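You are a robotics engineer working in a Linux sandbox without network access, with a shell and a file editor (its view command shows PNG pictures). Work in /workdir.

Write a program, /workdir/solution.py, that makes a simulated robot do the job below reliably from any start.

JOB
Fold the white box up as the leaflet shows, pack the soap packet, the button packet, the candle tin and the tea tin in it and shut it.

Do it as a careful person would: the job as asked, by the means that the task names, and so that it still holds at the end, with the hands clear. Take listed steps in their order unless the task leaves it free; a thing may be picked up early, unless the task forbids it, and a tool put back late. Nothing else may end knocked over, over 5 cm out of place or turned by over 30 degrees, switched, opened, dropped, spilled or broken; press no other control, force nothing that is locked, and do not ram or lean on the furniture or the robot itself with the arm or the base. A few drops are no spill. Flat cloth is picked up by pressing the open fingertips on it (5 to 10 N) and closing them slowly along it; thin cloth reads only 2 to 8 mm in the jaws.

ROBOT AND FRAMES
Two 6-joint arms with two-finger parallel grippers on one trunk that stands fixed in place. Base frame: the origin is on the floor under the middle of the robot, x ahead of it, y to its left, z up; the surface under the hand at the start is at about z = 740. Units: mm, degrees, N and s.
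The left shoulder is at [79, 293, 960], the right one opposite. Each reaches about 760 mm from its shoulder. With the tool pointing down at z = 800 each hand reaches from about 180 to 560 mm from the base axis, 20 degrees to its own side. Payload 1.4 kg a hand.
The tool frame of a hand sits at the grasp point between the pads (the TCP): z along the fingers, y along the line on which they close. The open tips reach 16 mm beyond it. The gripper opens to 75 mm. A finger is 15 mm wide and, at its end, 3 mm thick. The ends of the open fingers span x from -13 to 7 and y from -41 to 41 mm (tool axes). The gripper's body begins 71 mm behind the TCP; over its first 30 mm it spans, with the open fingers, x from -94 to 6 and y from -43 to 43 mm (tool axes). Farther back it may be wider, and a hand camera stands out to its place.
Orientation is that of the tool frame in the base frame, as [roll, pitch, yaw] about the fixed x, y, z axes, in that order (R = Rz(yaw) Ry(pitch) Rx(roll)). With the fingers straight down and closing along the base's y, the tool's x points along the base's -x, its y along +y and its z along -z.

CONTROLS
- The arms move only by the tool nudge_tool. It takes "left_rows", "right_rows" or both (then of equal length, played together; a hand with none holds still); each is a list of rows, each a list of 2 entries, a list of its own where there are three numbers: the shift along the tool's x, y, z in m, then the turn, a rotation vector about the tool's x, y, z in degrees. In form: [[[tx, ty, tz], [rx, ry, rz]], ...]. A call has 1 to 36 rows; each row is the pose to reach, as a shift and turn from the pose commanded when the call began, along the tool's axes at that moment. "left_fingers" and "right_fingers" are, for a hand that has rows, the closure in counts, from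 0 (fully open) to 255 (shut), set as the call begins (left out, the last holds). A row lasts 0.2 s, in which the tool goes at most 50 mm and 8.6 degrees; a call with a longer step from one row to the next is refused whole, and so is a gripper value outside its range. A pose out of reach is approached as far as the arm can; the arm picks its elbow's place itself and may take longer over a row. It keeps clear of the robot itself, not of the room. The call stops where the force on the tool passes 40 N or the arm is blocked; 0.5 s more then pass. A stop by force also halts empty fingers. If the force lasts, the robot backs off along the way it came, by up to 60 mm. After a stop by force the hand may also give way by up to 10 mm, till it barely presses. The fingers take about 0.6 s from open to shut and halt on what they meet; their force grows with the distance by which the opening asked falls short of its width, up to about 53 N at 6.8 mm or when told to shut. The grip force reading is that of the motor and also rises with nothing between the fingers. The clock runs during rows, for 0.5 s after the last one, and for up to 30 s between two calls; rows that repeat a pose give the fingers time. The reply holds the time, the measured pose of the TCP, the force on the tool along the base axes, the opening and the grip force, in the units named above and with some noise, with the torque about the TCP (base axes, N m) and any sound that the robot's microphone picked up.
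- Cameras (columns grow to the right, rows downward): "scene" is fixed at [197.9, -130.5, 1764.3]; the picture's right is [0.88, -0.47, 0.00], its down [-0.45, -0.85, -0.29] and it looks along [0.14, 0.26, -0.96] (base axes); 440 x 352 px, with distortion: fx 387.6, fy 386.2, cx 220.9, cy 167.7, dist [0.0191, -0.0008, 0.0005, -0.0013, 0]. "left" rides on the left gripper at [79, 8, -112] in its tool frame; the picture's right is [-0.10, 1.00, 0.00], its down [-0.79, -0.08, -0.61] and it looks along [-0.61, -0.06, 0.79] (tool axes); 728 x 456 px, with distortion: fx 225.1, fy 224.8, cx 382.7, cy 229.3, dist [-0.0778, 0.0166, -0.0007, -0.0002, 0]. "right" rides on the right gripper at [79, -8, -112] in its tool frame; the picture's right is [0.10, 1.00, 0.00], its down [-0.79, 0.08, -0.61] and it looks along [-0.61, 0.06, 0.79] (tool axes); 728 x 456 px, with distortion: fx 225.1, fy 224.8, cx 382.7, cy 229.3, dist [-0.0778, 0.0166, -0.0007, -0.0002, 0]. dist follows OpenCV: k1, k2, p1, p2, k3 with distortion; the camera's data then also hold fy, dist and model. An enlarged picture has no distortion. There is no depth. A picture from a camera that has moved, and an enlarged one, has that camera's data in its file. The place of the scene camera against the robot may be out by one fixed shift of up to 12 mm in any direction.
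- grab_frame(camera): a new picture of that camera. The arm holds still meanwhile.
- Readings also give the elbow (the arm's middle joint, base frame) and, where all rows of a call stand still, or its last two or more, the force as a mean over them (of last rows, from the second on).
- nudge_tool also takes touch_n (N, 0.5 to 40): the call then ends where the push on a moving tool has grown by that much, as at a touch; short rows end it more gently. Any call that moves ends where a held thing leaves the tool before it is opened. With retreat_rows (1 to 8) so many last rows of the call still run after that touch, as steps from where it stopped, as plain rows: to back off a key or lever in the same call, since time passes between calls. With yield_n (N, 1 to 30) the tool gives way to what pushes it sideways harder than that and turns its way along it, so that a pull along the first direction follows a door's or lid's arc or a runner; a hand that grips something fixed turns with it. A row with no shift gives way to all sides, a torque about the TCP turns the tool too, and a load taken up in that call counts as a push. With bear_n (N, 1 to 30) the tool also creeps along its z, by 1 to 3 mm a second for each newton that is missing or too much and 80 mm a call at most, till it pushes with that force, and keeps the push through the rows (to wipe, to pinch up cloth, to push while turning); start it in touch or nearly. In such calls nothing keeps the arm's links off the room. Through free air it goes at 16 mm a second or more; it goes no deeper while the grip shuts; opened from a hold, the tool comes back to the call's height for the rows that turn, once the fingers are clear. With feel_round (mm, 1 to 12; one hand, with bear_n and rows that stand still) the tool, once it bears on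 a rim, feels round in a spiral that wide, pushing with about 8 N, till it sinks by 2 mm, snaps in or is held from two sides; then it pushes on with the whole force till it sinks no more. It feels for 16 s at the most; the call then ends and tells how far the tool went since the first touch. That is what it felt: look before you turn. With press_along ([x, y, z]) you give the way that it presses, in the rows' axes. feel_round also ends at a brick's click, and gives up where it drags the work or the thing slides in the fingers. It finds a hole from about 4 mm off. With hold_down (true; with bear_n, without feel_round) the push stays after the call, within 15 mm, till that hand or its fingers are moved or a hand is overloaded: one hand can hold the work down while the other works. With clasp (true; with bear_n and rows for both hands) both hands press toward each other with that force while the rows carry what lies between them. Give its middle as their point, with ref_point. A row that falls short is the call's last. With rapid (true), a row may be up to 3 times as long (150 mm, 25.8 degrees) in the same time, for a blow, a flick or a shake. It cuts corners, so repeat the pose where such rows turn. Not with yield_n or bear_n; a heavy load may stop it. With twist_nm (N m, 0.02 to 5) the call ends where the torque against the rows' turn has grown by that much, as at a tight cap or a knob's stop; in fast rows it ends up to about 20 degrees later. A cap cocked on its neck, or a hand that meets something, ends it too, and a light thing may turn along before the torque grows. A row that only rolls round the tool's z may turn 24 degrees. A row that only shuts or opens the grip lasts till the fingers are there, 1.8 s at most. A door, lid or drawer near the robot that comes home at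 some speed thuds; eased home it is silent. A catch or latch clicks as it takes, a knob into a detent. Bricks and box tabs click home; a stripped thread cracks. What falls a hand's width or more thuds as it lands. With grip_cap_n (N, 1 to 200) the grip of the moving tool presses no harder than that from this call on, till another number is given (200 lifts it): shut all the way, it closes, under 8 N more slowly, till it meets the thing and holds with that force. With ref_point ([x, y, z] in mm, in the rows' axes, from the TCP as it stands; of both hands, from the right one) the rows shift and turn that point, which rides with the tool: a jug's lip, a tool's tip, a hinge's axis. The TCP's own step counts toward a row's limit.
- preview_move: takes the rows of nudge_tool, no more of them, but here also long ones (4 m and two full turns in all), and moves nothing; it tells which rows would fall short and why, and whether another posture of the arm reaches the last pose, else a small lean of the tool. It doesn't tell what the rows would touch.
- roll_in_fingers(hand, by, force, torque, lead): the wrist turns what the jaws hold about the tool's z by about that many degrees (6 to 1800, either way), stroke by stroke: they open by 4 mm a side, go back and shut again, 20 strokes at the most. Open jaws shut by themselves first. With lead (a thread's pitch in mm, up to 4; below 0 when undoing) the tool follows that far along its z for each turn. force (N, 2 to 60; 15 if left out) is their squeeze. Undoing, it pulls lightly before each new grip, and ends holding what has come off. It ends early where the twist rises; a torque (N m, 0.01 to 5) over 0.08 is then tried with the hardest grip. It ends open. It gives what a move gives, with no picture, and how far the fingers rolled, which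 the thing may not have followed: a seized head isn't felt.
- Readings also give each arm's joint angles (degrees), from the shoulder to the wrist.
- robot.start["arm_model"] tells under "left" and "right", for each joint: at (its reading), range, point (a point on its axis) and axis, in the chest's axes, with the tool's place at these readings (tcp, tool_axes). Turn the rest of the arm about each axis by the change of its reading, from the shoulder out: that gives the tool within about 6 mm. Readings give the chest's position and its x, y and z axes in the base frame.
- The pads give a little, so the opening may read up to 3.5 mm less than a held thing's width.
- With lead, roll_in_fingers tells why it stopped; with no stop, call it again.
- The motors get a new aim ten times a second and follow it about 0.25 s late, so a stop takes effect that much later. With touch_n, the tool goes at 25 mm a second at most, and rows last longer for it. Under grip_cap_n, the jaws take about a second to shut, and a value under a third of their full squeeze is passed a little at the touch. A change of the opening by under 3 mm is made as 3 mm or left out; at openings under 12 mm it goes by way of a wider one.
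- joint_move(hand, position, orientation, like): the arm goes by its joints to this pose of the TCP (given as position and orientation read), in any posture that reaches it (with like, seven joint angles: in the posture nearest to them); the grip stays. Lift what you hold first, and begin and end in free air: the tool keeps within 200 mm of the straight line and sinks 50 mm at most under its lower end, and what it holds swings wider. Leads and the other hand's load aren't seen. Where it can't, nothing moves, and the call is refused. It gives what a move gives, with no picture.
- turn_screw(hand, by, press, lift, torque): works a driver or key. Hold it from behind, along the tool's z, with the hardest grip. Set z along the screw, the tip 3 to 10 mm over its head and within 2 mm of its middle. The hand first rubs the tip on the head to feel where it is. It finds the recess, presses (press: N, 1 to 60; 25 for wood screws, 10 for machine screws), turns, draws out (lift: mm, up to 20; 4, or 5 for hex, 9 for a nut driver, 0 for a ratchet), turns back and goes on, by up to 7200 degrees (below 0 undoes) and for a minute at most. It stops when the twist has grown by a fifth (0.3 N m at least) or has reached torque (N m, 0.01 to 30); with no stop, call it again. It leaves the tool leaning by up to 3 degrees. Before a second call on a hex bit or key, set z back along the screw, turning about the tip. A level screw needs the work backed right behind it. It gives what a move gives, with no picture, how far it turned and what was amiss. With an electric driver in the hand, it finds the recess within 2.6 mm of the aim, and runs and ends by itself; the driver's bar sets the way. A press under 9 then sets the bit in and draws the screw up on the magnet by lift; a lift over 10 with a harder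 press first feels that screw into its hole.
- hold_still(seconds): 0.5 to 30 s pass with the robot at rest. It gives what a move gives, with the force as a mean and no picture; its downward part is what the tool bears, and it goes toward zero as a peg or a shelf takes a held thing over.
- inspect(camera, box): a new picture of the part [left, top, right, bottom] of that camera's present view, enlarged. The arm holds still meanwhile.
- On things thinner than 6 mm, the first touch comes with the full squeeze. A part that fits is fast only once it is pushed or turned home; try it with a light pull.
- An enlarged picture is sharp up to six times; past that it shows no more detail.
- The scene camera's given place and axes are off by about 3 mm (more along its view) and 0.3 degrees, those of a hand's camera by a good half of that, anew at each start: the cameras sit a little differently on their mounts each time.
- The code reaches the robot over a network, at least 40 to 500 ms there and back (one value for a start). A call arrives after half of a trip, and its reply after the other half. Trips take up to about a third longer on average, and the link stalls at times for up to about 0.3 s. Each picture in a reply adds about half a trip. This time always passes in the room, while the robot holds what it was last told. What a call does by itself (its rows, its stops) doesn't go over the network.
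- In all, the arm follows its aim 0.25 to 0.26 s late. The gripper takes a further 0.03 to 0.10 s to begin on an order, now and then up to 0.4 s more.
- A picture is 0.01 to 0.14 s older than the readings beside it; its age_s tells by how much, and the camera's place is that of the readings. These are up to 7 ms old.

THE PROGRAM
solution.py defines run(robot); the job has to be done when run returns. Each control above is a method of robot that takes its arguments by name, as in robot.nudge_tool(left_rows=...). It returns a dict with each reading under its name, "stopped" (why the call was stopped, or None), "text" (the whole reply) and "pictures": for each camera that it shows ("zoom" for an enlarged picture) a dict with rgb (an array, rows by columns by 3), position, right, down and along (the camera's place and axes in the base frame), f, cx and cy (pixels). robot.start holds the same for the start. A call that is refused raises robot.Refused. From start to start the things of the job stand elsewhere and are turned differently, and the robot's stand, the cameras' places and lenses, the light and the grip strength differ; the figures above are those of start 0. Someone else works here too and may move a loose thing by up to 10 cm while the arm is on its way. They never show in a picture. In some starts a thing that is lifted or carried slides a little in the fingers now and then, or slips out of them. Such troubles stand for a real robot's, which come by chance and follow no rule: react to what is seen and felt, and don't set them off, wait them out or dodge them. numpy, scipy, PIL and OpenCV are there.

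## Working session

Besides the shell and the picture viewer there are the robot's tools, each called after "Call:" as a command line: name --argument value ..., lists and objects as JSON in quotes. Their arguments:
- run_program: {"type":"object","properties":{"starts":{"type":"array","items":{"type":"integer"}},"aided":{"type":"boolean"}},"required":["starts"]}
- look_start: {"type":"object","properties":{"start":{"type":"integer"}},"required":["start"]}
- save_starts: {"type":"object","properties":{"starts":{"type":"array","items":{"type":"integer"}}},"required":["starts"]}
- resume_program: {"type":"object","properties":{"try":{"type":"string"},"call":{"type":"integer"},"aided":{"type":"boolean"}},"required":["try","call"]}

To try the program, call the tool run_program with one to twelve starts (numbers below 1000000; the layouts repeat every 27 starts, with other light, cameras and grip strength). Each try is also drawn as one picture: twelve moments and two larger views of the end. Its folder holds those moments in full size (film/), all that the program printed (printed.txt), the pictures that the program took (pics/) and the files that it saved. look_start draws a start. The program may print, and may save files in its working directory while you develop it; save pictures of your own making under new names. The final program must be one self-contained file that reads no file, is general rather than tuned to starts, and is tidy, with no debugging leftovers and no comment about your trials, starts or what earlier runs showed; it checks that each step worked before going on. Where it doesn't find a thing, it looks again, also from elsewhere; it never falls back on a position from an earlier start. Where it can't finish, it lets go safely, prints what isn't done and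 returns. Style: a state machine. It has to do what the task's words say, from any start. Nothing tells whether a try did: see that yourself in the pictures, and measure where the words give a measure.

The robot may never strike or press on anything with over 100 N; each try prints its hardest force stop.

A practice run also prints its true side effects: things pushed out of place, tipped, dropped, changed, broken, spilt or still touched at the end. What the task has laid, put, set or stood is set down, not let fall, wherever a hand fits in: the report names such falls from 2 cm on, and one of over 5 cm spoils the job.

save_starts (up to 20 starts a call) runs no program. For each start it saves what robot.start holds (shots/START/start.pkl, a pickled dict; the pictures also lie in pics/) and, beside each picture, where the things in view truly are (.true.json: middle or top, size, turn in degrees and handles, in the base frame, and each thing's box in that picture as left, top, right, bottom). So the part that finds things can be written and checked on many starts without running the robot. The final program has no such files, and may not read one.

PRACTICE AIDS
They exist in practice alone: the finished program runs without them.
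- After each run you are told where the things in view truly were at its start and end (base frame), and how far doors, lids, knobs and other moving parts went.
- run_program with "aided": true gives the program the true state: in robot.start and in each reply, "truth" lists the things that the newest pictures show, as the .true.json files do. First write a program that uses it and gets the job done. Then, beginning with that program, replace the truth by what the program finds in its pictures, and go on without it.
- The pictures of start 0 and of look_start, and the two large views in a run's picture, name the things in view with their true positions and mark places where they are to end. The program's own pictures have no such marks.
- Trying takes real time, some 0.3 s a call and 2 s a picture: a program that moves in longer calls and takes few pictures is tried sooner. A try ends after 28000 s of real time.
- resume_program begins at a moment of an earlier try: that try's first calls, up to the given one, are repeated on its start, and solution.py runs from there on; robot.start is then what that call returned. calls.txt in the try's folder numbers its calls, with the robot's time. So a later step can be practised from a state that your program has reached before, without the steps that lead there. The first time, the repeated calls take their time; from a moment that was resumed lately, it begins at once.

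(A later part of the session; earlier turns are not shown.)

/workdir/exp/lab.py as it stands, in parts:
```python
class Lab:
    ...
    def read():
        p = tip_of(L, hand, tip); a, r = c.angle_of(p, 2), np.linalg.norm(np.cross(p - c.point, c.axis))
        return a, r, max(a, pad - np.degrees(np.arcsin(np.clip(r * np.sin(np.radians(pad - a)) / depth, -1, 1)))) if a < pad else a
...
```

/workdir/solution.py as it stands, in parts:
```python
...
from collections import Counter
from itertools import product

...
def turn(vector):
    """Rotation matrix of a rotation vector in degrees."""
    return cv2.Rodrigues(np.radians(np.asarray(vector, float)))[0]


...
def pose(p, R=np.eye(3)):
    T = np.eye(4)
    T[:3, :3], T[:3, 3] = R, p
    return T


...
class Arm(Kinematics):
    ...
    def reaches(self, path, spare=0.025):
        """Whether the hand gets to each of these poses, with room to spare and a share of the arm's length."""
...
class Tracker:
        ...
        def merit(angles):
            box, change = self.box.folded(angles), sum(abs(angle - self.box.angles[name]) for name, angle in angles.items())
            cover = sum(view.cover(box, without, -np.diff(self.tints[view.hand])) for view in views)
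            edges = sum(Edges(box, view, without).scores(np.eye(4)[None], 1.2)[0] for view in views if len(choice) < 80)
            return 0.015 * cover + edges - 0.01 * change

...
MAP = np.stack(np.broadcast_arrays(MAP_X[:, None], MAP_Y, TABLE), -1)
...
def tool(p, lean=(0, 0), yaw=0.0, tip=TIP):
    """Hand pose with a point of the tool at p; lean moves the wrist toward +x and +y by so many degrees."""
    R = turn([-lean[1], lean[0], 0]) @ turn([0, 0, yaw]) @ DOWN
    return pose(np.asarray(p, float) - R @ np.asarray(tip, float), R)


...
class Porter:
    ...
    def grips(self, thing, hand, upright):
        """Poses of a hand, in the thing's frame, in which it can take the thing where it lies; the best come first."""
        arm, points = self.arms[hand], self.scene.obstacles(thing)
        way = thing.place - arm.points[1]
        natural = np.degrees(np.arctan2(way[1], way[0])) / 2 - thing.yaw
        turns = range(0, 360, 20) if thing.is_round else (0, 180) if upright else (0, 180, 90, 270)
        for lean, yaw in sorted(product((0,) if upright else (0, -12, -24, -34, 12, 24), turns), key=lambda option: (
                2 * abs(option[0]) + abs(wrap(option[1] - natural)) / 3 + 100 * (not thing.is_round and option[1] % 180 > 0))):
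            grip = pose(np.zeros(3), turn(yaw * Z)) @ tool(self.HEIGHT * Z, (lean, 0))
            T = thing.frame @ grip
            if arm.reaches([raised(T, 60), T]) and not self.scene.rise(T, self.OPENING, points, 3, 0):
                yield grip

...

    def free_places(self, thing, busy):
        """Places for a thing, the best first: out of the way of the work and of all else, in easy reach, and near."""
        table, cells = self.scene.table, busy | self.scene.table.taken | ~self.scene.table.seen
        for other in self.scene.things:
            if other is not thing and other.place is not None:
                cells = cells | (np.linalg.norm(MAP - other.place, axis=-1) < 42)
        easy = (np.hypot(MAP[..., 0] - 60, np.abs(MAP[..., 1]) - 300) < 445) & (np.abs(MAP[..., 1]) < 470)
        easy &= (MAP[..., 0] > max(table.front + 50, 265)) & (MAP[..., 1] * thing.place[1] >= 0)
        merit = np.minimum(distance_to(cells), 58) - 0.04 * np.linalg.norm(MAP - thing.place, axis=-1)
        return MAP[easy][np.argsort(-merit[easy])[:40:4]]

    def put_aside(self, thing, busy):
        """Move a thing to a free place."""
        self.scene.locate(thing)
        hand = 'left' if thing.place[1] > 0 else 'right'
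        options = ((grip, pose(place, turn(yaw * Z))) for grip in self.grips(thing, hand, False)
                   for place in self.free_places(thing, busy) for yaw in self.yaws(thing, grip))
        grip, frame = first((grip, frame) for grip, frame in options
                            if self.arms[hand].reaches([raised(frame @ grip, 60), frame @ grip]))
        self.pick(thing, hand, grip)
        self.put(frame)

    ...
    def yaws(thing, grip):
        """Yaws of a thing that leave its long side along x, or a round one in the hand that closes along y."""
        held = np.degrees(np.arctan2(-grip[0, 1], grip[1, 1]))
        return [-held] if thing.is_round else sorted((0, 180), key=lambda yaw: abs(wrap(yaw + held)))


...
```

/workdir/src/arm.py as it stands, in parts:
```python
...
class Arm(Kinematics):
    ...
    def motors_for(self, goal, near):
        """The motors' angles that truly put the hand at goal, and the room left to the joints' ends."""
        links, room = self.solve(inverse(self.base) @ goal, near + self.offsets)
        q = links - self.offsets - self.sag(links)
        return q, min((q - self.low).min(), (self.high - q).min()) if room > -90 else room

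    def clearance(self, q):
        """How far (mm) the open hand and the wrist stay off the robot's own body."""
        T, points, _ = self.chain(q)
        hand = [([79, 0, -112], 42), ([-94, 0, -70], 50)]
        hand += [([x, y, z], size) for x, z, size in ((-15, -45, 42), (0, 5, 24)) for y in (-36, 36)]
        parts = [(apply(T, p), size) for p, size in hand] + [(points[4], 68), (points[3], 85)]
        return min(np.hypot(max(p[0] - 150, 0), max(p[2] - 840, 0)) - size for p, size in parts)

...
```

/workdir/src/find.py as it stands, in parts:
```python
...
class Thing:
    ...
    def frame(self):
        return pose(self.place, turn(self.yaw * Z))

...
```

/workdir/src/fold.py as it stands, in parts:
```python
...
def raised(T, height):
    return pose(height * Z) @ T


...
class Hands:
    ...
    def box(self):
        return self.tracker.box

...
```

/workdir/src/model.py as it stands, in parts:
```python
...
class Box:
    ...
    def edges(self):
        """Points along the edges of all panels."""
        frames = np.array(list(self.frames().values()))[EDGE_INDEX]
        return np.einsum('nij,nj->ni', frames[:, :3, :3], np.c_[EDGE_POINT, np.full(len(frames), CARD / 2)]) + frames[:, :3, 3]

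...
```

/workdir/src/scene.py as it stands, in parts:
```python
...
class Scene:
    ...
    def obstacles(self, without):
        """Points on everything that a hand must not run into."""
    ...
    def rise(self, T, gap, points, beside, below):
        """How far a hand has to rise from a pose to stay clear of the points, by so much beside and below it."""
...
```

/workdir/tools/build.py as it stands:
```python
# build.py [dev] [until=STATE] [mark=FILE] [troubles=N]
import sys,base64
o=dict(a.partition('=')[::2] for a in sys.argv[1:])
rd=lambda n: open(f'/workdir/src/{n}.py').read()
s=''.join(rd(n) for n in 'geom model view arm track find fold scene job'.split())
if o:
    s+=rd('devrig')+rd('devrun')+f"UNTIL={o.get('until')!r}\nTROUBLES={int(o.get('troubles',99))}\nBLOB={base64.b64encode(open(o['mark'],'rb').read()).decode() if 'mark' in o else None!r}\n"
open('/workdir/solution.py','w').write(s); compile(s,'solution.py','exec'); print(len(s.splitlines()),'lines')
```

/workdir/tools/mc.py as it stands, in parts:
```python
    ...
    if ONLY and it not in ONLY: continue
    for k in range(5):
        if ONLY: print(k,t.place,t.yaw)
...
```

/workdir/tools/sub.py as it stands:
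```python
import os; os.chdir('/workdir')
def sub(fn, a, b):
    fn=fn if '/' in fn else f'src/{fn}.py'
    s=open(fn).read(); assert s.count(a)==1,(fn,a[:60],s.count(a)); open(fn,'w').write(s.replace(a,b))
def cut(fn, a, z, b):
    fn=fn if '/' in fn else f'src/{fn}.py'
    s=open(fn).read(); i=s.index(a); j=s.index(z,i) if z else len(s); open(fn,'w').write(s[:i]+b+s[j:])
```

```bash
cd /workdir && cat > /tmp/e.py <<'E'
exec(open('/workdir/tools/sub.py').read())
sub('geom','from itertools import product','from itertools import islice, product')
sub('scene','(0, -12, -24, -34, 12, 24)','(0, -12, -24, -34, -44, 12, 24, 32)')
sub('scene','''        for lean, yaw in sorted(product((0,) if upright else (0, -12, -24, -34, -44, 12, 24, 32), turns), key=lambda option: (''',
'''        leans = (0,) if upright else (0, -12, -24, -34, -44, 12, 24, 32)
        for lean, yaw in sorted(product(leans, turns), key=lambda option: (''')
sub('scene','''    def free_places(self, thing, busy):
        """Places for a thing, the best first: out of the way of the work and of all else, in easy reach, and near."""''',
'''    def free_places(self, thing, hand, busy):
        """Places for a thing, the best first: out of the way of the work and of all else, in reach of an upright hand, and near."""''')
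sub('scene','''        return MAP[easy][np.argsort(-merit[easy])[:40:4]]
''','''        places = MAP[easy][np.argsort(-merit[easy])[::4]]
        return list(islice((p for p in places if self.arms[hand].reaches([tool(p + self.HEIGHT * Z)])), 10))
''')
sub('scene','''        options = ((grip, pose(place, turn(yaw * Z))) for grip in self.grips(thing, hand, False)
                   for place in self.free_places(thing, busy) for yaw in self.yaws(thing, grip))
''','''        places = self.free_places(thing, hand, busy)
        options = ((grip, pose(place, turn(yaw * Z))) for grip in self.grips(thing, hand, False)
                   for place in places for yaw in self.yaws(thing, grip))
''')
E
python3 /tmp/e.py && python3 tools/build.py && awk 'length>140' solution.py | wc -l && (timeout 550 python3 tools/mc.py 1 130 > /tmp/mc1.txt 2>&1 & timeout 550 python3 tools/mc.py 2 130 > /tmp/mc2.txt 2>&1; wait; cat /tmp/mc1.txt /tmp/mc2.txt)
```

```text
2024 lines
0
40 late 134 soap packet [387. 208. 740.] 67 Counter({'that is out of reach pack_one': 5, 'STUCK': 1})
55 late 240 soap packet [354. 215. 740.] 64 Counter({'that is out of reach pack_one': 5, 'STUCK': 1})
87 late 269 soap packet [507. 106. 740.] 180 Counter({'the left hand cannot reach [479. 106. 912.] look/watch/fly/fmove': 1})
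104 late 126 soap packet [486. 128. 740.] 0 Counter({'STUCK': 1})
done
111 late 247 soap packet [596.  24. 740.] 180 Counter({'STUCK': 1})
done
```

```bash
cd /workdir && (python3 tools/mc.py 1 130 104 40 & python3 tools/mc.py 2 130 111 > /tmp/a.txt; wait; cat /tmp/a.txt)
```

```text
0 [387.4 208.  740. ] 67.24116090584783
1 [387.4 208.  740. ] 67.24116090584783
2 [387.4 208.  740. ] 67.24116090584783
3 [387.4 208.  740. ] 67.24116090584783
4 [387.4 208.  740. ] 67.24116090584783
40 late 134 soap packet [387. 208. 740.] 67 Counter({'that is out of reach pack_one': 5, 'STUCK': 1})
0 [486.2 127.6 740. ] -178.09070308747948
1 [486.2 127.6 740. ] -178.09070308747948
2 [480. 155. 740.] 0.0
3 [480. 155. 740.] 0.0
4 [480. 155. 740.] 0.0
104 late 126 soap packet [486. 128. 740.] 0 Counter({'STUCK': 1})
done
0 [596.2  23.6 740. ] 96.87351363804436
1 [596.2  23.6 740. ] 96.87351363804436
2 [480. 155. 740.] 180.0
3 [480. 155. 740.] 180.0
4 [480. 155. 740.] 180.0
111 late 247 soap packet [596.  24. 740.] 180 Counter({'STUCK': 1})
done
```

```bash
cd /workdir && cat > /tmp/e.py <<'E'
exec(open('/workdir/tools/sub.py').read())
sub('scene','''        """Places for a thing, the best first: out of the way of the work and of all else, in reach of an upright hand, and near."""
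''','''        """Places for a thing, the best first: out of the way of the work and of all else, open to an upright hand, and near."""
        def open_to_hand(place):
            T = tool(place + self.HEIGHT * Z)
            return self.arms[hand].reaches([T]) and not self.scene.rise(T, self.OPENING, self.scene.box.edges(), 6, 0)

''')
sub('scene','''        places = MAP[easy][np.argsort(-merit[easy])[::4]]
        return list(islice((p for p in places if self.arms[hand].reaches([tool(p + self.HEIGHT * Z)])), 10))
''','''        return list(islice(filter(open_to_hand, MAP[easy][np.argsort(-merit[easy])[::4]]), 10))
''')
E
python3 /tmp/e.py && python3 tools/build.py; cat > /tmp/dbg.py <<'E'
import sys
sys.argv=['mc','1','130','40']
src=open('/workdir/tools/mc.py').read()
src=src.replace("    for k in range(5):","""    a=job.rig.arms['left']; e=sc.box.edges(); print(e.min(0),e.max(0))
    for yaw in (0,180,90,270):
      for lean in (0,-24,-44,24,32):
        T=t.frame@pose(np.zeros(3),turn(yaw*Z))@tool(6*Z,(lean,0))
        q,room=a.motors_for(T,a.home); print(yaw,lean,q.round(),round(room),round(a.clearance(q)),a.reaches([raised(T,60),T]),sc.rise(T,70,sc.obstacles(t),3,0))
    for k in range(0):""")
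exec(src)
E
python3 /tmp/dbg.py;  (python3 tools/mc.py 1 130 104 & python3 tools/mc.py 2 130 111 48 > /tmp/a.txt; wait; cat /tmp/a.txt)
```

```text
2027 lines
[ 219.1 -120.7  739.8] [415.9 151.9 893.3]
0 0 [  9.  33. 115.  37.  90.  83.] 35 148 True 32
0 -24 [ 22.  30. 118.  36. 114.  96.] 22 139 True 48
0 -44 [ 32.  37. 115.  43. 134. 110.] 8 133 True 104
0 24 [ -2.  44. 105.  47.  68.  70.] 41 159 True 0
0 32 [ -5.  49. 100.  52.  62.  65.] 36 163 True 0
180 0 [ 24.  31. 118.  36.  90. -82.] 36 129 True 112
180 -24 [ 11.  33. 114.  44.  67. -96.] 22 138 True 48
180 -44 [   1.   42.  104.   59.   50. -112.] 6 148 False 0
180 24 [ 36.  39. 115.  37. 114. -69.] 49 124 True 136
180 32 [ 39.  44. 112.  40. 121. -64.] 48 123 True 144
90 0 [ 15.  24. 130.  31.  90. 179.] -61 77 False 104
90 -24 [ 17.  42.  99.  68.  93. 182.] -64 124 False 120
90 -44 [ 18.  63.  68.  99.  94. 183.] -65 171 False 136
90 24 [ 13.  22. 155. -15.  86. 178.] -60 53 False 0
90 32 [ 12.  28. 161. -36.  84. 178.] -60 38 False 0
270 0 [ 17.  38. 104.  42.  90.   1.] 46 111 True 128
270 -24 [ 15.  22. 134.   4.  87.   0.] 41 58 True 112
270 -44 [ 13.  21. 155. -35.  84.   0.] 20 37 True 80
270 24 [18. 63. 67. 79. 92.  3.] 9 176 False 136
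270 32 [18. 73. 51. 93. 93.  3.] -5 186 False 144
40 late 134 soap packet [387. 208. 740.] 67 Counter({'STUCK': 1})
done
0 [486.2 127.6 740. ] -178.09070308747948
1 [486.2 127.6 740. ] -178.09070308747948
2 [475. 165. 740.] 0.0
done
0 [ 249.5 -347.1  740. ] 16.210756331261052
1 [ 275. -340.  740.] 0.0
2 [ 275. -340.  740.] 0.0
0 [596.2  23.6 740. ] 96.87351363804436
1 [596.2  23.6 740. ] 96.87351363804436
2 [485. 170. 740.] 180.0
done
```

```bash
cd /workdir && cat > /tmp/e.py <<'E'
exec(open('/workdir/tools/sub.py').read())
sub('scene','''[::4]]), 10))
''','''[::4]]), 90))
''')
sub('scene','''        options = ((grip, pose(place, turn(yaw * Z))) for grip in self.grips(thing, hand, False)
                   for place in places for yaw in self.yaws(thing, grip))
''','''        options = ((grip, pose(place, turn(yaw * Z))) for some in (places[:10], places[10:]) for grip in self.grips(thing, hand, False)
                   for place in some for yaw in self.yaws(thing, grip))
''')
E
python3 /tmp/e.py && python3 tools/build.py; awk 'length>140' solution.py | wc -l; (python3 tools/mc.py 1 130 104 40 55 & python3 tools/mc.py 2 130 111 48 > /tmp/a.txt; wait; cat /tmp/a.txt); time python3 tools/dry.py 0:150 9:110 1:260 2>&1 | grep -v 'body\|hands'
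```

```text
2027 lines
0
0 [387.4 208.  740. ] 67.24116090584783
1 [365. 325. 740.] 0.0
2 [365. 325. 740.] 0.0
0 [353.6 215.4 740. ] 63.733502841590735
1 [353.6 215.4 740. ] 63.733502841590735
2 [350. 325. 740.] 0.0
0 [486.2 127.6 740. ] -178.09070308747948
1 [486.2 127.6 740. ] -178.09070308747948
2 [475. 165. 740.] 0.0
done
0 [ 249.5 -347.1  740. ] 16.210756331261052
1 [ 275. -340.  740.] 0.0
2 [ 275. -340.  740.] 0.0
0 [596.2  23.6 740. ] 96.87351363804436
1 [596.2  23.6 740. ] 96.87351363804436
2 [485. 170. 740.] 180.0
done
0:150 E0 82.0 770s 3 [1, 1, 1, 1]
9:110 E0 122.0 753s 2 [1, 1, 1, 1]
1:260 E0 167.0 802s 3 [3, 1, 1, 1]
real	0m35.924s
user	0m33.242s
sys	0m0.110s
```

Call:
run_program --starts '[316,319,414,415,418,423]'

```text
start 316: the program ran to its end; ended at 1120 s after 1145 calls; force stops 0; side effects: none; picture: runs/082_start316/film.png
truly, at the start (base frame, mm): white box middle [395.0, 145.0, 741.0], turned -74.0 degrees; soap packet middle [430.0, 430.0, 749.0], turned 178.0 degrees; white box inside top [397.0, 145.0, 743.0], turned -74.0 degrees; button packet middle [519.0, -52.0, 749.0], turned -47.0 degrees; candle tin middle [307.0, 334.0, 750.0], turned -110.0 degrees; tea tin middle [292.0, -70.0, 750.0], turned -144.0 degrees; white box right front ear middle [336.0, 3.0, 741.0], turned to -0.0 degrees (shut 90.0, open 0.0); white box inner wall middle [254.0, 105.0, 741.0], turned to -0.0 degrees (shut 90.0, open 0.0); white box wall top middle [280.0, 112.0, 741.0], turned to -0.0 degrees (shut 90.0, open 0.0); white box front wall middle [306.0, 120.0, 741.0], turned to -0.0 degrees (shut 90.0, open 0.0); white box left front ear middle [271.0, 235.0, 741.0], turned to -0.0 degrees (shut 90.0, open 0.0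); white box left side middle [363.0, 260.0, 741.0], turned to 0.0 degrees (shut 90.0, open 0.0); white box right side middle [427.0, 29.0, 741.0], turned to 0.0 degrees (shut 90.0, open 0.0); white box left back ear middle [451.0, 285.0, 741.0], turned to 0.0 degrees (shut 90.0, open 0.0); white box right back ear middle [516.0, 54.0, 741.0], turned to 0.0 degrees (shut 90.0, open 0.0); white box back wall middle [484.0, 169.0, 741.0], turned to -0.0 degrees (shut 90.0, open 0.0)
truly, at the end (base frame, mm): white box inside top [329.0, -61.0, 743.0], turned -1.0 degrees; white box wall top middle [328.0, -129.0, 788.0], turned to 91.3 degrees (shut 90.0, open 0.0); white box front wall middle [328.0, -132.0, 765.0], turned to 89.4 degrees (shut 90.0, open 0.0); white box inner wall middle [328.0, -125.0, 765.0], turned to 87.9 degrees (shut 90.0, open 0.0); white box lid flap middle [328.0, -120.0, 768.0], turned to 86.3 degrees (shut 90.0, open 0.0); white box left front ear middle [260.0, -127.0, 765.0], turned to 89.6 degrees (shut 90.0, open 0.0); orange t-shirt middle [481.0, -431.0, 766.0], its own corners (two of the hem, then the upper outer ends) [[501.0, -431.0, 741.0], [445.0, -393.0, 741.0], [410.0, -369.0, 745.0], [572.0, -469.0, 741.0]], the middle of its top edge [432.0, -327.0, 741.0], 24% lying open; white box lid middle [329.0, -56.0, 788.0], turned to 93.3 degrees (shut 90.0, open 0.0); white box left lid wing middle [238.0, -57.0, 770.0], turned to 93.4 degrees (shut 90.0, open 0.0); white box right lid wing middle [421.0, -60.0, 770.0], turned to 91.7 degrees (shut 90.0, open 0.0); white box left side middle [232.0, -61.0, 765.0], turned to 89.3 degrees (shut 90.0, open 0.0); white box right side middle [426.0, -64.0, 765.0], turned to 89.5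 degrees (shut 90.0, open 0.0); white box back wall middle [330.0, 7.0, 765.0], turned to 87.3 degrees (shut 90.0, open 0.0); white box left back ear middle [260.0, 5.0, 765.0], turned to 89.4 degrees (shut 90.0, open 0.0)
truly, parts that move: white box right front ear turns from 90 (shut) to 0 (open) degrees: -0 at the start, -2.4 to 145 on the way, 89.6 at the end; white box inner wall turns from 90 (shut) to 0 (open) degrees: -0 at the start, -0 to 108.7 on the way, 87.9 at the end; white box wall top turns from 90 (shut) to 0 (open) degrees: -0 at the start, -0 to 97.7 on the way, 91.3 at the end; white box front wall turns from 90 (shut) to 0 (open) degrees: -0 at the start, -0 to 96.2 on the way, 89.4 at the end; white box left front ear turns from 90 (shut) to 0 (open) degrees: -0 at the start, -2.3 to 143.7 on the way, 89.6 at the end; white box left side turns from 90 (shut) to 0 (open) degrees: 0 at the start, 0 to 135.5 on the way, 89.3 at the end; white box right side turns from 90 (shut) to 0 (open) degrees: 0 at the start, 0 to 135.6 on the way, 89.5 at the end; white box left back ear turns from 90 (shut) to 0 (open) degrees: 0 at the start, -2.2 to 158.5 on the way, 89.4 at the end
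The box is folded, packed and shut.

start 319: the program ran to its end; ended at 1177 s after 1175 calls; force stops 0; side effects: none; picture: runs/082_start319/film.png
truly, at the start (base frame, mm): white box middle [294.0, -42.0, 741.0], turned -70.0 degrees; soap packet middle [391.0, 289.0, 749.0], turned -54.0 degrees; white box inside top [295.0, -42.0, 743.0], turned -70.0 degrees; button packet middle [218.0, -352.0, 749.0], turned -41.0 degrees; candle tin middle [346.0, 207.0, 750.0], turned -20.0 degrees; tea tin middle [397.0, -235.0, 750.0], turned -39.0 degrees; white box left back ear middle [340.0, 102.0, 741.0], turned to 0.0 degrees (shut 90.0, open 0.0); white box left side middle [253.0, 71.0, 741.0], turned to 0.0 degrees (shut 90.0, open 0.0); white box left lid wing middle [429.0, 124.0, 741.0], turned to 0.0 degrees (shut 90.0, open 0.0); white box back wall middle [381.0, -10.0, 741.0], turned to -0.0 degrees (shut 90.0, open 0.0); white box right front ear middle [246.0, -187.0, 741.0], turned to -0.0 degrees (shut 90.0, open 0.0); white box right side middle [335.0, -155.0, 741.0], turned to 0.0 degrees (shut 90.0, open 0.0); white box left front ear middle [164.0, 38.0, 741.0], turned to -0.0 degrees (shut 90.0, open 0.0); white box lid middle [463.0, 20.0, 741.0], turned to -0.0 degrees (shut 90.0, open 0.0); white box front wall middle [207.0, -74.0, 741.0], turned to -0.0 degrees (shut 90.0, open 0.0); white box wall top middle [181.0, -83.0, 741.0], turned to -0.0 degrees (shut 90.0, open 0.0)
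truly, at the end (base frame, mm): white box inside top [326.0, -60.0, 743.0], turned -2.0 degrees; white box wall top middle [324.0, -127.0, 788.0], turned to 90.7 degrees (shut 90.0, open 0.0); white box front wall middle [324.0, -131.0, 765.0], turned to 89.4 degrees (shut 90.0, open 0.0); white box inner wall middle [324.0, -124.0, 765.0], turned to 88.4 degrees (shut 90.0, open 0.0); white box lid flap middle [324.0, -119.0, 769.0], turned to 86.7 degrees (shut 90.0, open 0.0); white box left front ear middle [256.0, -125.0, 765.0], turned to 89.6 degrees (shut 90.0, open 0.0); white box lid middle [326.0, -54.0, 788.0], turned to 92.9 degrees (shut 90.0, open 0.0); white box right side middle [422.0, -64.0, 765.0], turned to 89.4 degrees (shut 90.0, open 0.0); white box left lid wing middle [235.0, -54.0, 770.0], turned to 93.0 degrees (shut 90.0, open 0.0); white box left side middle [229.0, -58.0, 765.0], turned to 89.2 degrees (shut 90.0, open 0.0); white box back wall middle [328.0, 9.0, 765.0], turned to 87.4 degrees (shut 90.0, open 0.0); white box left back ear middle [257.0, 6.0, 765.0], turned to 90.3 degrees (shut 90.0, open 0.0); orange t-shirt middle [381.0, -581.0, 766.0], its own corners (two of the hem, then the upper outer ends) [[401.0, -581.0, 741.0], [345.0, -543.0, 741.0], [310.0, -519.0, 745.0], [472.0, -619.0, 741.0]], the middle of its top edge [332.0, -477.0, 741.0], 24% lying open
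truly, parts that move: white box left back ear turns from 90 (shut) to 0 (open) degrees: 0 at the start, -1.9 to 160.8 on the way, 90.3 at the end; white box left side turns from 90 (shut) to 0 (open) degrees: 0 at the start, 0 to 135.3 on the way, 89.2 at the end; white box left lid wing turns from 90 (shut) to 0 (open) degrees: 0 at the start, 0 to 158 on the way, 93 at the end; white box back wall turns from 90 (shut) to 0 (open) degrees: -0 at the start, -0.7 to 90.6 on the way, 87.4 at the end; white box right front ear turns from 90 (shut) to 0 (open) degrees: -0 at the start, -3 to 144.4 on the way, 89.6 at the end; white box right side turns from 90 (shut) to 0 (open) degrees: 0 at the start, 0 to 135.9 on the way, 89.4 at the end; white box left front ear turns from 90 (shut) to 0 (open) degrees: -0 at the start, -1.9 to 146.8 on the way, 89.6 at the end; white box lid turns from 90 (shut) to 0 (open) degrees: -0 at the start, -1 to 92.9 on the way, 92.9 at the end
The box is folded, packed and shut.

start 414: the program ran to its end; ended at 1275 s after 1181 calls; force stops 0; side effects: none; picture: runs/082_start414/film.png
truly, at the start (base frame, mm): white box middle [286.0, 113.0, 741.0], turned -100.0 degrees; soap packet middle [359.0, 326.0, 749.0], turned -176.0 degrees; white box inside top [288.0, 113.0, 743.0], turned -100.0 degrees; button packet middle [276.0, -123.0, 749.0], turned 72.0 degrees; candle tin middle [302.0, 478.0, 750.0], turned 74.0 degrees; tea tin middle [374.0, -90.0, 750.0], turned -106.0 degrees; white box right side middle [265.0, -5.0, 741.0], turned to 0.0 degrees (shut 90.0, open 0.0); white box left side middle [307.0, 231.0, 741.0], turned to 0.0 degrees (shut 90.0, open 0.0); white box right back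 ear middle [356.0, -21.0, 741.0], turned to 0.0 degrees (shut 90.0, open 0.0); white box right front ear middle [172.0, 11.0, 741.0], turned to -0.0 degrees (shut 90.0, open 0.0); white box left front ear middle [213.0, 248.0, 741.0], turned to -0.0 degrees (shut 90.0, open 0.0); white box back wall middle [378.0, 97.0, 741.0], turned to -0.0 degrees (shut 90.0, open 0.0); white box front wall middle [195.0, 129.0, 741.0], turned to -0.0 degrees (shut 90.0, open 0.0); white box left back ear middle [398.0, 215.0, 741.0], turned to 0.0 degrees (shut 90.0, open 0.0); white box wall top middle [168.0, 134.0, 741.0], turned to -0.0 degrees (shut 90.0, open 0.0); white box inner wall middle [142.0, 138.0, 741.0], turned to -0.0 degrees (shut 90.0, open 0.0)
truly, at the end (base frame, mm): white box inside top [320.0, -58.0, 743.0], turned -1.0 degrees; white box wall top middle [319.0, -125.0, 788.0], turned to 91.3 degrees (shut 90.0, open 0.0); orange t-shirt middle [381.0, -431.0, 766.0], its own corners (two of the hem, then the upper outer ends) [[401.0, -431.0, 741.0], [345.0, -393.0, 741.0], [310.0, -369.0, 745.0], [472.0, -469.0, 741.0]], the middle of its top edge [332.0, -327.0, 741.0], 24% lying open; white box front wall middle [319.0, -129.0, 765.0], turned to 89.4 degrees (shut 90.0, open 0.0); white box inner wall middle [319.0, -122.0, 765.0], turned to 87.8 degrees (shut 90.0, open 0.0); white box lid flap middle [319.0, -117.0, 769.0], turned to 86.9 degrees (shut 90.0, open 0.0); white box left front ear middle [252.0, -124.0, 765.0], turned to 89.6 degrees (shut 90.0, open 0.0); white box lid middle [320.0, -52.0, 788.0], turned to 92.7 degrees (shut 90.0, open 0.0); white box left lid wing middle [229.0, -54.0, 771.0], turned to 92.8 degrees (shut 90.0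, open 0.0); white box right side middle [417.0, -61.0, 765.0], turned to 89.9 degrees (shut 90.0, open 0.0); white box left side middle [223.0, -58.0, 765.0], turned to 89.3 degrees (shut 90.0, open 0.0); white box back wall middle [321.0, 11.0, 765.0], turned to 87.3 degrees (shut 90.0, open 0.0); white box left back ear middle [251.0, 8.0, 765.0], turned to 89.4 degrees (shut 90.0, open 0.0); white box leaflet middle [699.0, 66.0, 873.0], turned -97.0 degrees
truly, parts that move: white box right side turns from 90 (shut) to 0 (open) degrees: 0 at the start, 0 to 136.4 on the way, 89.9 at the end; white box left side turns from 90 (shut) to 0 (open) degrees: 0 at the start, 0 to 135.7 on the way, 89.3 at the end; white box right back ear turns from 90 (shut) to 0 (open) degrees: 0 at the start, -4.1 to 161.6 on the way, 89.4 at the end; white box right front ear turns from 90 (shut) to 0 (open) degrees: -0 at the start, -4.1 to 143.1 on the way, 89.6 at the end; white box left front ear turns from 90 (shut) to 0 (open) degrees: -0 at the start, -2.7 to 145.2 on the way, 89.6 at the end; white box back wall turns from 90 (shut) to 0 (open) degrees: -0 at the start, -0.7 to 90.6 on the way, 87.3 at the end; white box front wall turns from 90 (shut) to 0 (open) degrees: -0 at the start, -0 to 96.3 on the way, 89.4 at the end; white box left back ear turns from 90 (shut) to 0 (open) degrees: 0 at the start, -2.7 to 159.5 on the way, 89.4 at the end
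Trouble while trying to fold the sides up: the button packet is no longer under the hand
The box is folded, packed and shut.

start 415: the program ran to its end; ended at 1185 s after 1195 calls; force stops 0; side effects: none; picture: runs/082_start415/film.png
truly, at the start (base frame, mm): white box middle [310.0, 93.0, 741.0], turned -106.0 degrees; soap packet middle [344.0, 314.0, 749.0], turned -99.0 degrees; white box inside top [312.0, 93.0, 743.0], turned -106.0 degrees; button packet middle [345.0, -182.0, 749.0], turned 16.0 degrees; candle tin middle [415.0, 281.0, 750.0], turned 64.0 degrees; tea tin middle [441.0, -145.0, 750.0], turned -148.0 degrees; white box right side middle [277.0, -22.0, 741.0], turned to 0.0 degrees (shut 90.0, open 0.0); white box right front ear middle [186.0, 4.0, 741.0], turned to -0.0 degrees (shut 90.0, open 0.0); white box right back ear middle [366.0, -48.0, 741.0], turned to 0.0 degrees (shut 90.0, open 0.0); white box front wall middle [221.0, 119.0, 741.0], turned to -0.0 degrees (shut 90.0, open 0.0); white box left front ear middle [252.0, 235.0, 741.0], turned to -0.0 degrees (shut 90.0, open 0.0); white box back wall middle [399.0, 68.0, 741.0], turned to -0.0 degrees (shut 90.0, open 0.0); white box left side middle [343.0, 209.0, 741.0], turned to 0.0 degrees (shut 90.0, open 0.0); white box wall top middle [195.0, 126.0, 741.0], turned to -0.0 degrees (shut 90.0, open 0.0); white box right lid wing middle [456.0, -63.0, 741.0], turned to 0.0 degrees (shut 90.0, open 0.0); white box inner wall middle [170.0, 133.0, 741.0], turned to -0.0 degrees (shut 90.0, open 0.0)
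truly, at the end (base frame, mm): white box inside top [311.0, -64.0, 743.0], turned -1.0 degrees; white box wall top middle [310.0, -132.0, 788.0], turned to 91.1 degrees (shut 90.0, open 0.0); white box front wall middle [310.0, -135.0, 765.0], turned to 89.4 degrees (shut 90.0, open 0.0); white box inner wall middle [310.0, -128.0, 765.0], turned to 88.0 degrees (shut 90.0, open 0.0); white box lid flap middle [310.0, -123.0, 769.0], turned to 86.7 degrees (shut 90.0, open 0.0); white box left front ear middle [242.0, -130.0, 765.0], turned to 89.6 degrees (shut 90.0, open 0.0); orange t-shirt middle [382.0, -481.0, 766.0], its own corners (two of the hem, then the upper outer ends) [[401.0, -481.0, 741.0], [345.0, -442.0, 741.0], [310.0, -419.0, 745.0], [472.0, -519.0, 741.0]], the middle of its top edge [332.0, -377.0, 741.0], 24% lying open; white box lid middle [311.0, -59.0, 788.0], turned to 92.8 degrees (shut 90.0, open 0.0); white box right side middle [408.0, -68.0, 765.0], turned to 89.9 degrees (shut 90.0, open 0.0); white box left lid wing middle [220.0, -59.0, 771.0], turned to 92.4 degrees (shut 90.0, open 0.0); white box left side middle [214.0, -64.0, 765.0], turned to 89.3 degrees (shut 90.0, open 0.0); white box back wall middle [313.0, 4.0, 765.0], turned to 87.3 degrees (shut 90.0, open 0.0); white box left back ear middle [242.0, 2.0, 765.0], turned to 89.4 degrees (shut 90.0, open 0.0)
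truly, parts that move: white box right side turns from 90 (shut) to 0 (open) degrees: 0 at the start, 0 to 135.2 on the way, 89.9 at the end; white box right front ear turns from 90 (shut) to 0 (open) degrees: -0 at the start, -1.7 to 146.1 on the way, 89.6 at the end; white box right back ear turns from 90 (shut) to 0 (open) degrees: 0 at the start, -1.7 to 161.2 on the way, 89.4 at the end; white box front wall turns from 90 (shut) to 0 (open) degrees: -0 at the start, -0 to 95.7 on the way, 89.4 at the end; white box left front ear turns from 90 (shut) to 0 (open) degrees: -0 at the start, -1.7 to 144 on the way, 89.6 at the end; white box back wall turns from 90 (shut) to 0 (open) degrees: -0 at the start, -0.7 to 90.5 on the way, 87.3 at the end; white box left side turns from 90 (shut) to 0 (open) degrees: 0 at the start, 0 to 135.2 on the way, 89.3 at the end; white box wall top turns from 90 (shut) to 0 (open) degrees: -0 at the start, -0 to 97.5 on the way, 91.1 at the end
The box is folded, packed and shut.

start 418: the program ran to its end; ended at 1252 s after 1231 calls; force stops 0; side effects: none; picture: runs/082_start418/film.png
truly, at the start (base frame, mm): white box middle [315.0, 58.0, 741.0], turned -97.0 degrees; soap packet middle [317.0, 259.0, 749.0], turned -173.0 degrees; white box inside top [317.0, 58.0, 743.0], turned -97.0 degrees; button packet middle [367.0, -141.0, 749.0], turned 151.0 degrees; candle tin middle [369.0, 386.0, 750.0], turned 140.0 degrees; tea tin middle [243.0, -160.0, 750.0], turned 132.0 degrees; white box right side middle [300.0, -61.0, 741.0], turned to 0.0 degrees (shut 90.0, open 0.0); white box right back ear middle [391.0, -72.0, 741.0], turned to 0.0 degrees (shut 90.0, open 0.0); white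 box right front ear middle [206.0, -49.0, 741.0], turned to -0.0 degrees (shut 90.0, open 0.0); white box left side middle [330.0, 178.0, 741.0], turned to 0.0 degrees (shut 90.0, open 0.0); white box left front ear middle [236.0, 189.0, 741.0], turned to -0.0 degrees (shut 90.0, open 0.0); white box back wall middle [407.0, 47.0, 741.0], turned to -0.0 degrees (shut 90.0, open 0.0); white box right lid wing middle [483.0, -74.0, 741.0], turned to 0.0 degrees (shut 90.0, open 0.0); white box left back ear middle [422.0, 166.0, 741.0], turned to 0.0 degrees (shut 90.0, open 0.0); white box front wall middle [223.0, 70.0, 741.0], turned to -0.0 degrees (shut 90.0, open 0.0); white box wall top middle [196.0, 73.0, 741.0], turned to -0.0 degrees (shut 90.0, open 0.0)
truly, at the end (base frame, mm): white box inside top [325.0, -54.0, 743.0], turned -1.0 degrees; white box wall top middle [324.0, -122.0, 789.0], turned to 90.6 degrees (shut 90.0, open 0.0); white box front wall middle [324.0, -125.0, 765.0], turned to 89.4 degrees (shut 90.0, open 0.0); white box inner wall middle [324.0, -118.0, 765.0], turned to 88.6 degrees (shut 90.0, open 0.0); white box lid flap middle [324.0, -114.0, 766.0], turned to 85.7 degrees (shut 90.0, open 0.0); white box left front ear middle [256.0, -120.0, 765.0], turned to 89.6 degrees (shut 90.0, open 0.0); orange t-shirt middle [382.0, -481.0, 766.0], its own corners (two of the hem, then the upper outer ends) [[401.0, -481.0, 741.0], [345.0, -442.0, 741.0], [310.0, -419.0, 745.0], [472.0, -519.0, 741.0]], the middle of its top edge [332.0, -377.0, 741.0], 24% lying open; white box lid middle [325.0, -49.0, 787.0], turned to 93.9 degrees (shut 90.0, open 0.0); white box right side middle [422.0, -58.0, 765.0], turned to 89.8 degrees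 (shut 90.0, open 0.0); white box left lid wing middle [233.0, -49.0, 769.0], turned to 90.7 degrees (shut 90.0, open 0.0); white box left side middle [228.0, -54.0, 765.0], turned to 89.4 degrees (shut 90.0, open 0.0); white box back wall middle [327.0, 14.0, 765.0], turned to 87.4 degrees (shut 90.0, open 0.0); white box left back ear middle [256.0, 12.0, 765.0], turned to 89.4 degrees (shut 90.0, open 0.0)
truly, parts that move: white box right side turns from 90 (shut) to 0 (open) degrees: 0 at the start, 0 to 136.8 on the way, 89.8 at the end; white box right back ear turns from 90 (shut) to 0 (open) degrees: 0 at the start, -4.7 to 161.7 on the way, 89.4 at the end; white box right front ear turns from 90 (shut) to 0 (open) degrees: -0 at the start, -4.8 to 143.5 on the way, 89.6 at the end; white box left side turns from 90 (shut) to 0 (open) degrees: 0 at the start, 0 to 133.9 on the way, 89.4 at the end; white box left front ear turns from 90 (shut) to 0 (open) degrees: -0 at the start, -0 to 146.4 on the way, 89.6 at the end; white box back wall turns from 90 (shut) to 0 (open) degrees: -0 at the start, -0.7 to 90.5 on the way, 87.4 at the end; white box right lid wing turns from 90 (shut) to 0 (open) degrees: 0 at the start, 0 to 156.7 on the way, 91.6 at the end; white box left back ear turns from 90 (shut) to 0 (open) degrees: 0 at the start, 0 to 160.1 on the way, 89.4 at the end
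Trouble while trying to fold the sides up: stopped in row 9 (right hand): the held thing left the tool; the commanded pose is now the measured one
Trouble while trying to pack the things: stopped in row 10 (left hand): the held thing left the tool; the commanded pose is now the measured one
The box is folded, packed and shut.

start 423: the program ran to its end; ended at 1240 s after 1144 calls; force stops 0; side effects: none; picture: runs/082_start423/film.png
truly, at the start (base frame, mm): white box middle [328.0, -56.0, 741.0], turned -87.0 degrees; soap packet middle [395.0, 312.0, 749.0], turned 117.0 degrees; white box inside top [330.0, -56.0, 743.0], turned -87.0 degrees; button packet middle [270.0, -318.0, 749.0], turned 110.0 degrees; candle tin middle [224.0, 164.0, 750.0], turned -71.0 degrees; tea tin middle [352.0, -272.0, 750.0], turned 58.0 degrees; white box right side middle [335.0, -176.0, 741.0], turned to 0.0 degrees (shut 90.0, open 0.0); white box left side middle [321.0, 64.0, 741.0], turned to 0.0 degrees (shut 90.0, open 0.0); white box right back ear middle [427.0, -170.0, 741.0], turned to 0.0 degrees (shut 90.0, open 0.0); white box left front ear middle [227.0, 59.0, 741.0], turned to -0.0 degrees (shut 90.0, open 0.0); white box left back ear middle [413.0, 69.0, 741.0], turned to 0.0 degrees (shut 90.0, open 0.0); white box right front ear middle [240.0, -181.0, 741.0], turned to -0.0 degrees (shut 90.0, open 0.0); white box back wall middle [421.0, -51.0, 741.0], turned to -0.0 degrees (shut 90.0, open 0.0); white box right lid wing middle [517.0, -155.0, 741.0], turned to 0.0 degrees (shut 90.0, open 0.0); white box front wall middle [235.0, -61.0, 741.0], turned to -0.0 degrees (shut 90.0, open 0.0); white box wall top middle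 [208.0, -62.0, 741.0], turned to -0.0 degrees (shut 90.0, open 0.0)
truly, at the end (base frame, mm): white box middle [323.0, -61.0, 741.0], turned -1.0 degrees; white box inside top [323.0, -59.0, 743.0], turned -1.0 degrees; white box wall top middle [322.0, -127.0, 789.0], turned to 90.3 degrees (shut 90.0, open 0.0); white box front wall middle [322.0, -130.0, 765.0], turned to 89.4 degrees (shut 90.0, open 0.0); white box inner wall middle [322.0, -123.0, 765.0], turned to 88.8 degrees (shut 90.0, open 0.0); white box lid flap middle [322.0, -118.0, 770.0], turned to 87.0 degrees (shut 90.0, open 0.0); white box left front ear middle [254.0, -125.0, 765.0], turned to 89.6 degrees (shut 90.0, open 0.0); white box lid middle [324.0, -54.0, 789.0], turned to 92.6 degrees (shut 90.0, open 0.0); white box right side middle [420.0, -63.0, 765.0], turned to 89.8 degrees (shut 90.0, open 0.0); white box left lid wing middle [232.0, -55.0, 771.0], turned to 92.0 degrees (shut 90.0, open 0.0); white box left side middle [227.0, -59.0, 765.0], turned to 89.2 degrees (shut 90.0, open 0.0); white box back wall middle [325.0, 10.0, 765.0], turned to 87.3 degrees (shut 90.0, open 0.0); white box left back ear middle [255.0, 7.0, 765.0], turned to 89.4 degrees (shut 90.0, open 0.0); orange t-shirt middle [381.0, -581.0, 766.0], its own corners (two of the hem, then the upper outer ends) [[401.0, -581.0, 741.0], [345.0, -543.0, 741.0], [310.0, -519.0, 745.0], [472.0, -619.0, 741.0]], the middle of its top edge [332.0, -477.0, 741.0], 24% lying open
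truly, parts that move: white box right side turns from 90 (shut) to 0 (open) degrees: 0 at the start, 0 to 134.2 on the way, 89.8 at the end; white box left side turns from 90 (shut) to 0 (open) degrees: 0 at the start, 0 to 135.9 on the way, 89.2 at the end; white box right back ear turns from 90 (shut) to 0 (open) degrees: 0 at the start, -0.1 to 160.7 on the way, 89.4 at the end; white box left front ear turns from 90 (shut) to 0 (open) degrees: -0 at the start, -2.9 to 147.1 on the way, 89.6 at the end; white box left back ear turns from 90 (shut) to 0 (open) degrees: 0 at the start, -2.9 to 159.8 on the way, 89.4 at the end; white box right front ear turns from 90 (shut) to 0 (open) degrees: -0 at the start, -0.1 to 124.6 on the way, 89.6 at the end; white box back wall turns from 90 (shut) to 0 (open) degrees: -0 at the start, -0.7 to 90.5 on the way, 87.3 at the end; white box right lid wing turns from 90 (shut) to 0 (open) degrees: 0 at the start, 0 to 154.1 on the way, 90.8 at the end
The box is folded, packed and shut.
```

```bash
cd /workdir && cp solution.py old/final_082.py && cat tools/packed.py && python3 tools/packed.py '082_*' && cat runs/082_start418/printed.txt && grep -n -i 'left the tool\|thud' runs/082_start418/calls.txt | head
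```

```text
# packed.py RUNGLOB... : the last picture of the open, packed tray of each run
import sys,glob,cv2,numpy as np,os
ims=[]
for d in sorted(sum((glob.glob('/workdir/runs/'+a) for a in sys.argv[1:]),[])):
    fs=sorted(glob.glob(d+'/pics/*_right.png'),key=lambda f:int(os.path.basename(f).split('_')[0])); best=None
    for f in fs[::-1][:8]:
        im=cv2.imread(f).astype(np.float32); c=im[110:260,290:480]+3; L=np.log(c); t=np.stack([L[...,2]-L[...,1],L[...,0]-L[...,1]],-1)
        if (np.linalg.norm(t-np.median(t,(0,1)),axis=-1)>0.3).sum()>900: best=f; break
    im=cv2.imread(best or fs[-1])[70:260,270:500].astype(np.float32); im=np.clip(im*235/np.percentile(im,99),0,255).astype(np.uint8)
    im=cv2.resize(im,None,fx=1.5,fy=1.5,interpolation=cv2.INTER_CUBIC); cv2.putText(im,d[-8:]+' '+os.path.basename(best or 'none')[:4],(4,14),0,0.5,(0,255,255),1); ims.append(im)
while len(ims)%3: ims.append(0*ims[0])
cv2.imwrite('/workdir/pics/m.png',np.vstack([np.hstack(ims[i:i+3]) for i in range(0,len(ims),3)]))
Trouble while trying to fold the sides up: stopped in row 9 (right hand): the held thing left the tool; the commanded pose is now the measured one
Trouble while trying to pack the things: stopped in row 10 (left hand): the held thing left the tool; the commanded pose is now the measured one
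The box is folded, packed and shut.
```

View /workdir/pics/m.png

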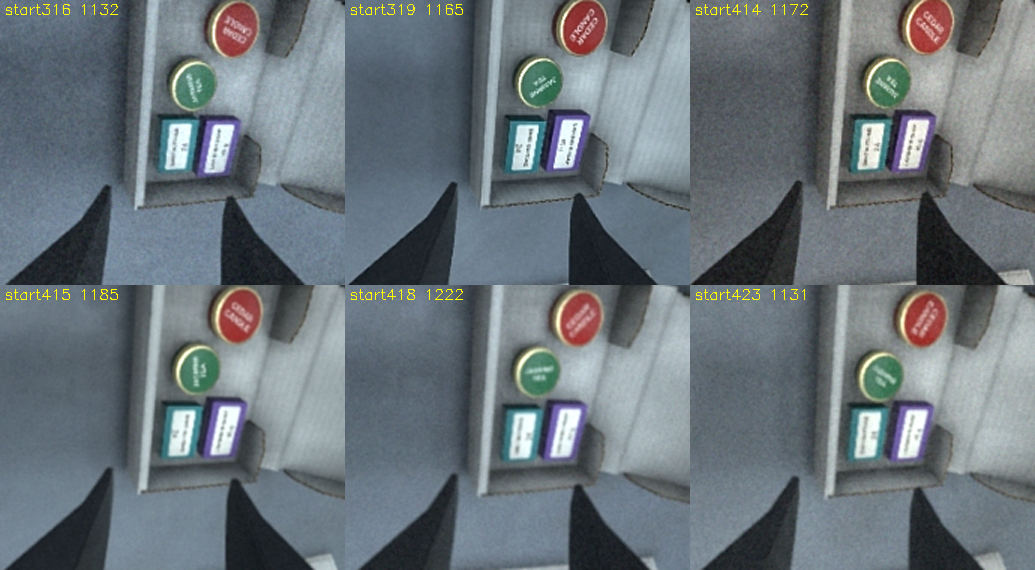

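```bash
cd /workdir && ls runs/082_start418 | head; head -5 runs/082_start418/calls.txt | cut -c1-200; grep -n 'joint_move' runs/082_start418/calls.txt | cut -c1-120; python3 - <<'E'
import re
L=open('/workdir/runs/082_start418/calls.txt').read().splitlines()
idx=[i for i,l in enumerate(L) if 'joint_move' in l][::2]
for i in idx:
    print('-----'); print('\n'.join(l[:170] for l in L[max(0,i-22):i+6] if 'preview' not in l))
E
```

```text
calls.txt
film
film.png
pics
printed.txt
solution.py
1 1.0 s preview_move
2 2.9 s nudge_tool
3 3.0 s grab_frame
4 3.2 s grab_frame
5 3.6 s preview_move
91:91 88.2 s joint_move
92:92 89.1 s joint_move
981:981 997.4 s joint_move
982:982 998.2 s joint_move
-----
70 67.4 s nudge_tool
71 67.5 s grab_frame
73 70.3 s nudge_tool
74 70.5 s grab_frame
76 72.5 s nudge_tool
77 72.6 s grab_frame
79 74.2 s nudge_tool
81 78.8 s nudge_tool
82 80.0 s hold_still
84 81.1 s nudge_tool
86 84.4 s nudge_tool
88 85.4 s nudge_tool
90 87.4 s nudge_tool
91 88.2 s joint_move
92 89.1 s joint_move
94 91.7 s nudge_tool
95 91.8 s grab_frame
96 92.1 s grab_frame
-----
960 976.8 s nudge_tool
962 979.8 s nudge_tool
963 979.9 s grab_frame
965 982.1 s nudge_tool
966 982.2 s grab_frame
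968 984.1 s nudge_tool
969 984.3 s grab_frame
971 985.7 s nudge_tool
973 990.0 s nudge_tool
974 991.2 s hold_still
976 992.4 s nudge_tool
978 995.6 s nudge_tool
980 996.6 s nudge_tool
981 997.4 s joint_move
982 998.2 s joint_move
984 1000.9 s nudge_tool
985 1001.0 s grab_frame
986 1001.2 s grab_frame
```

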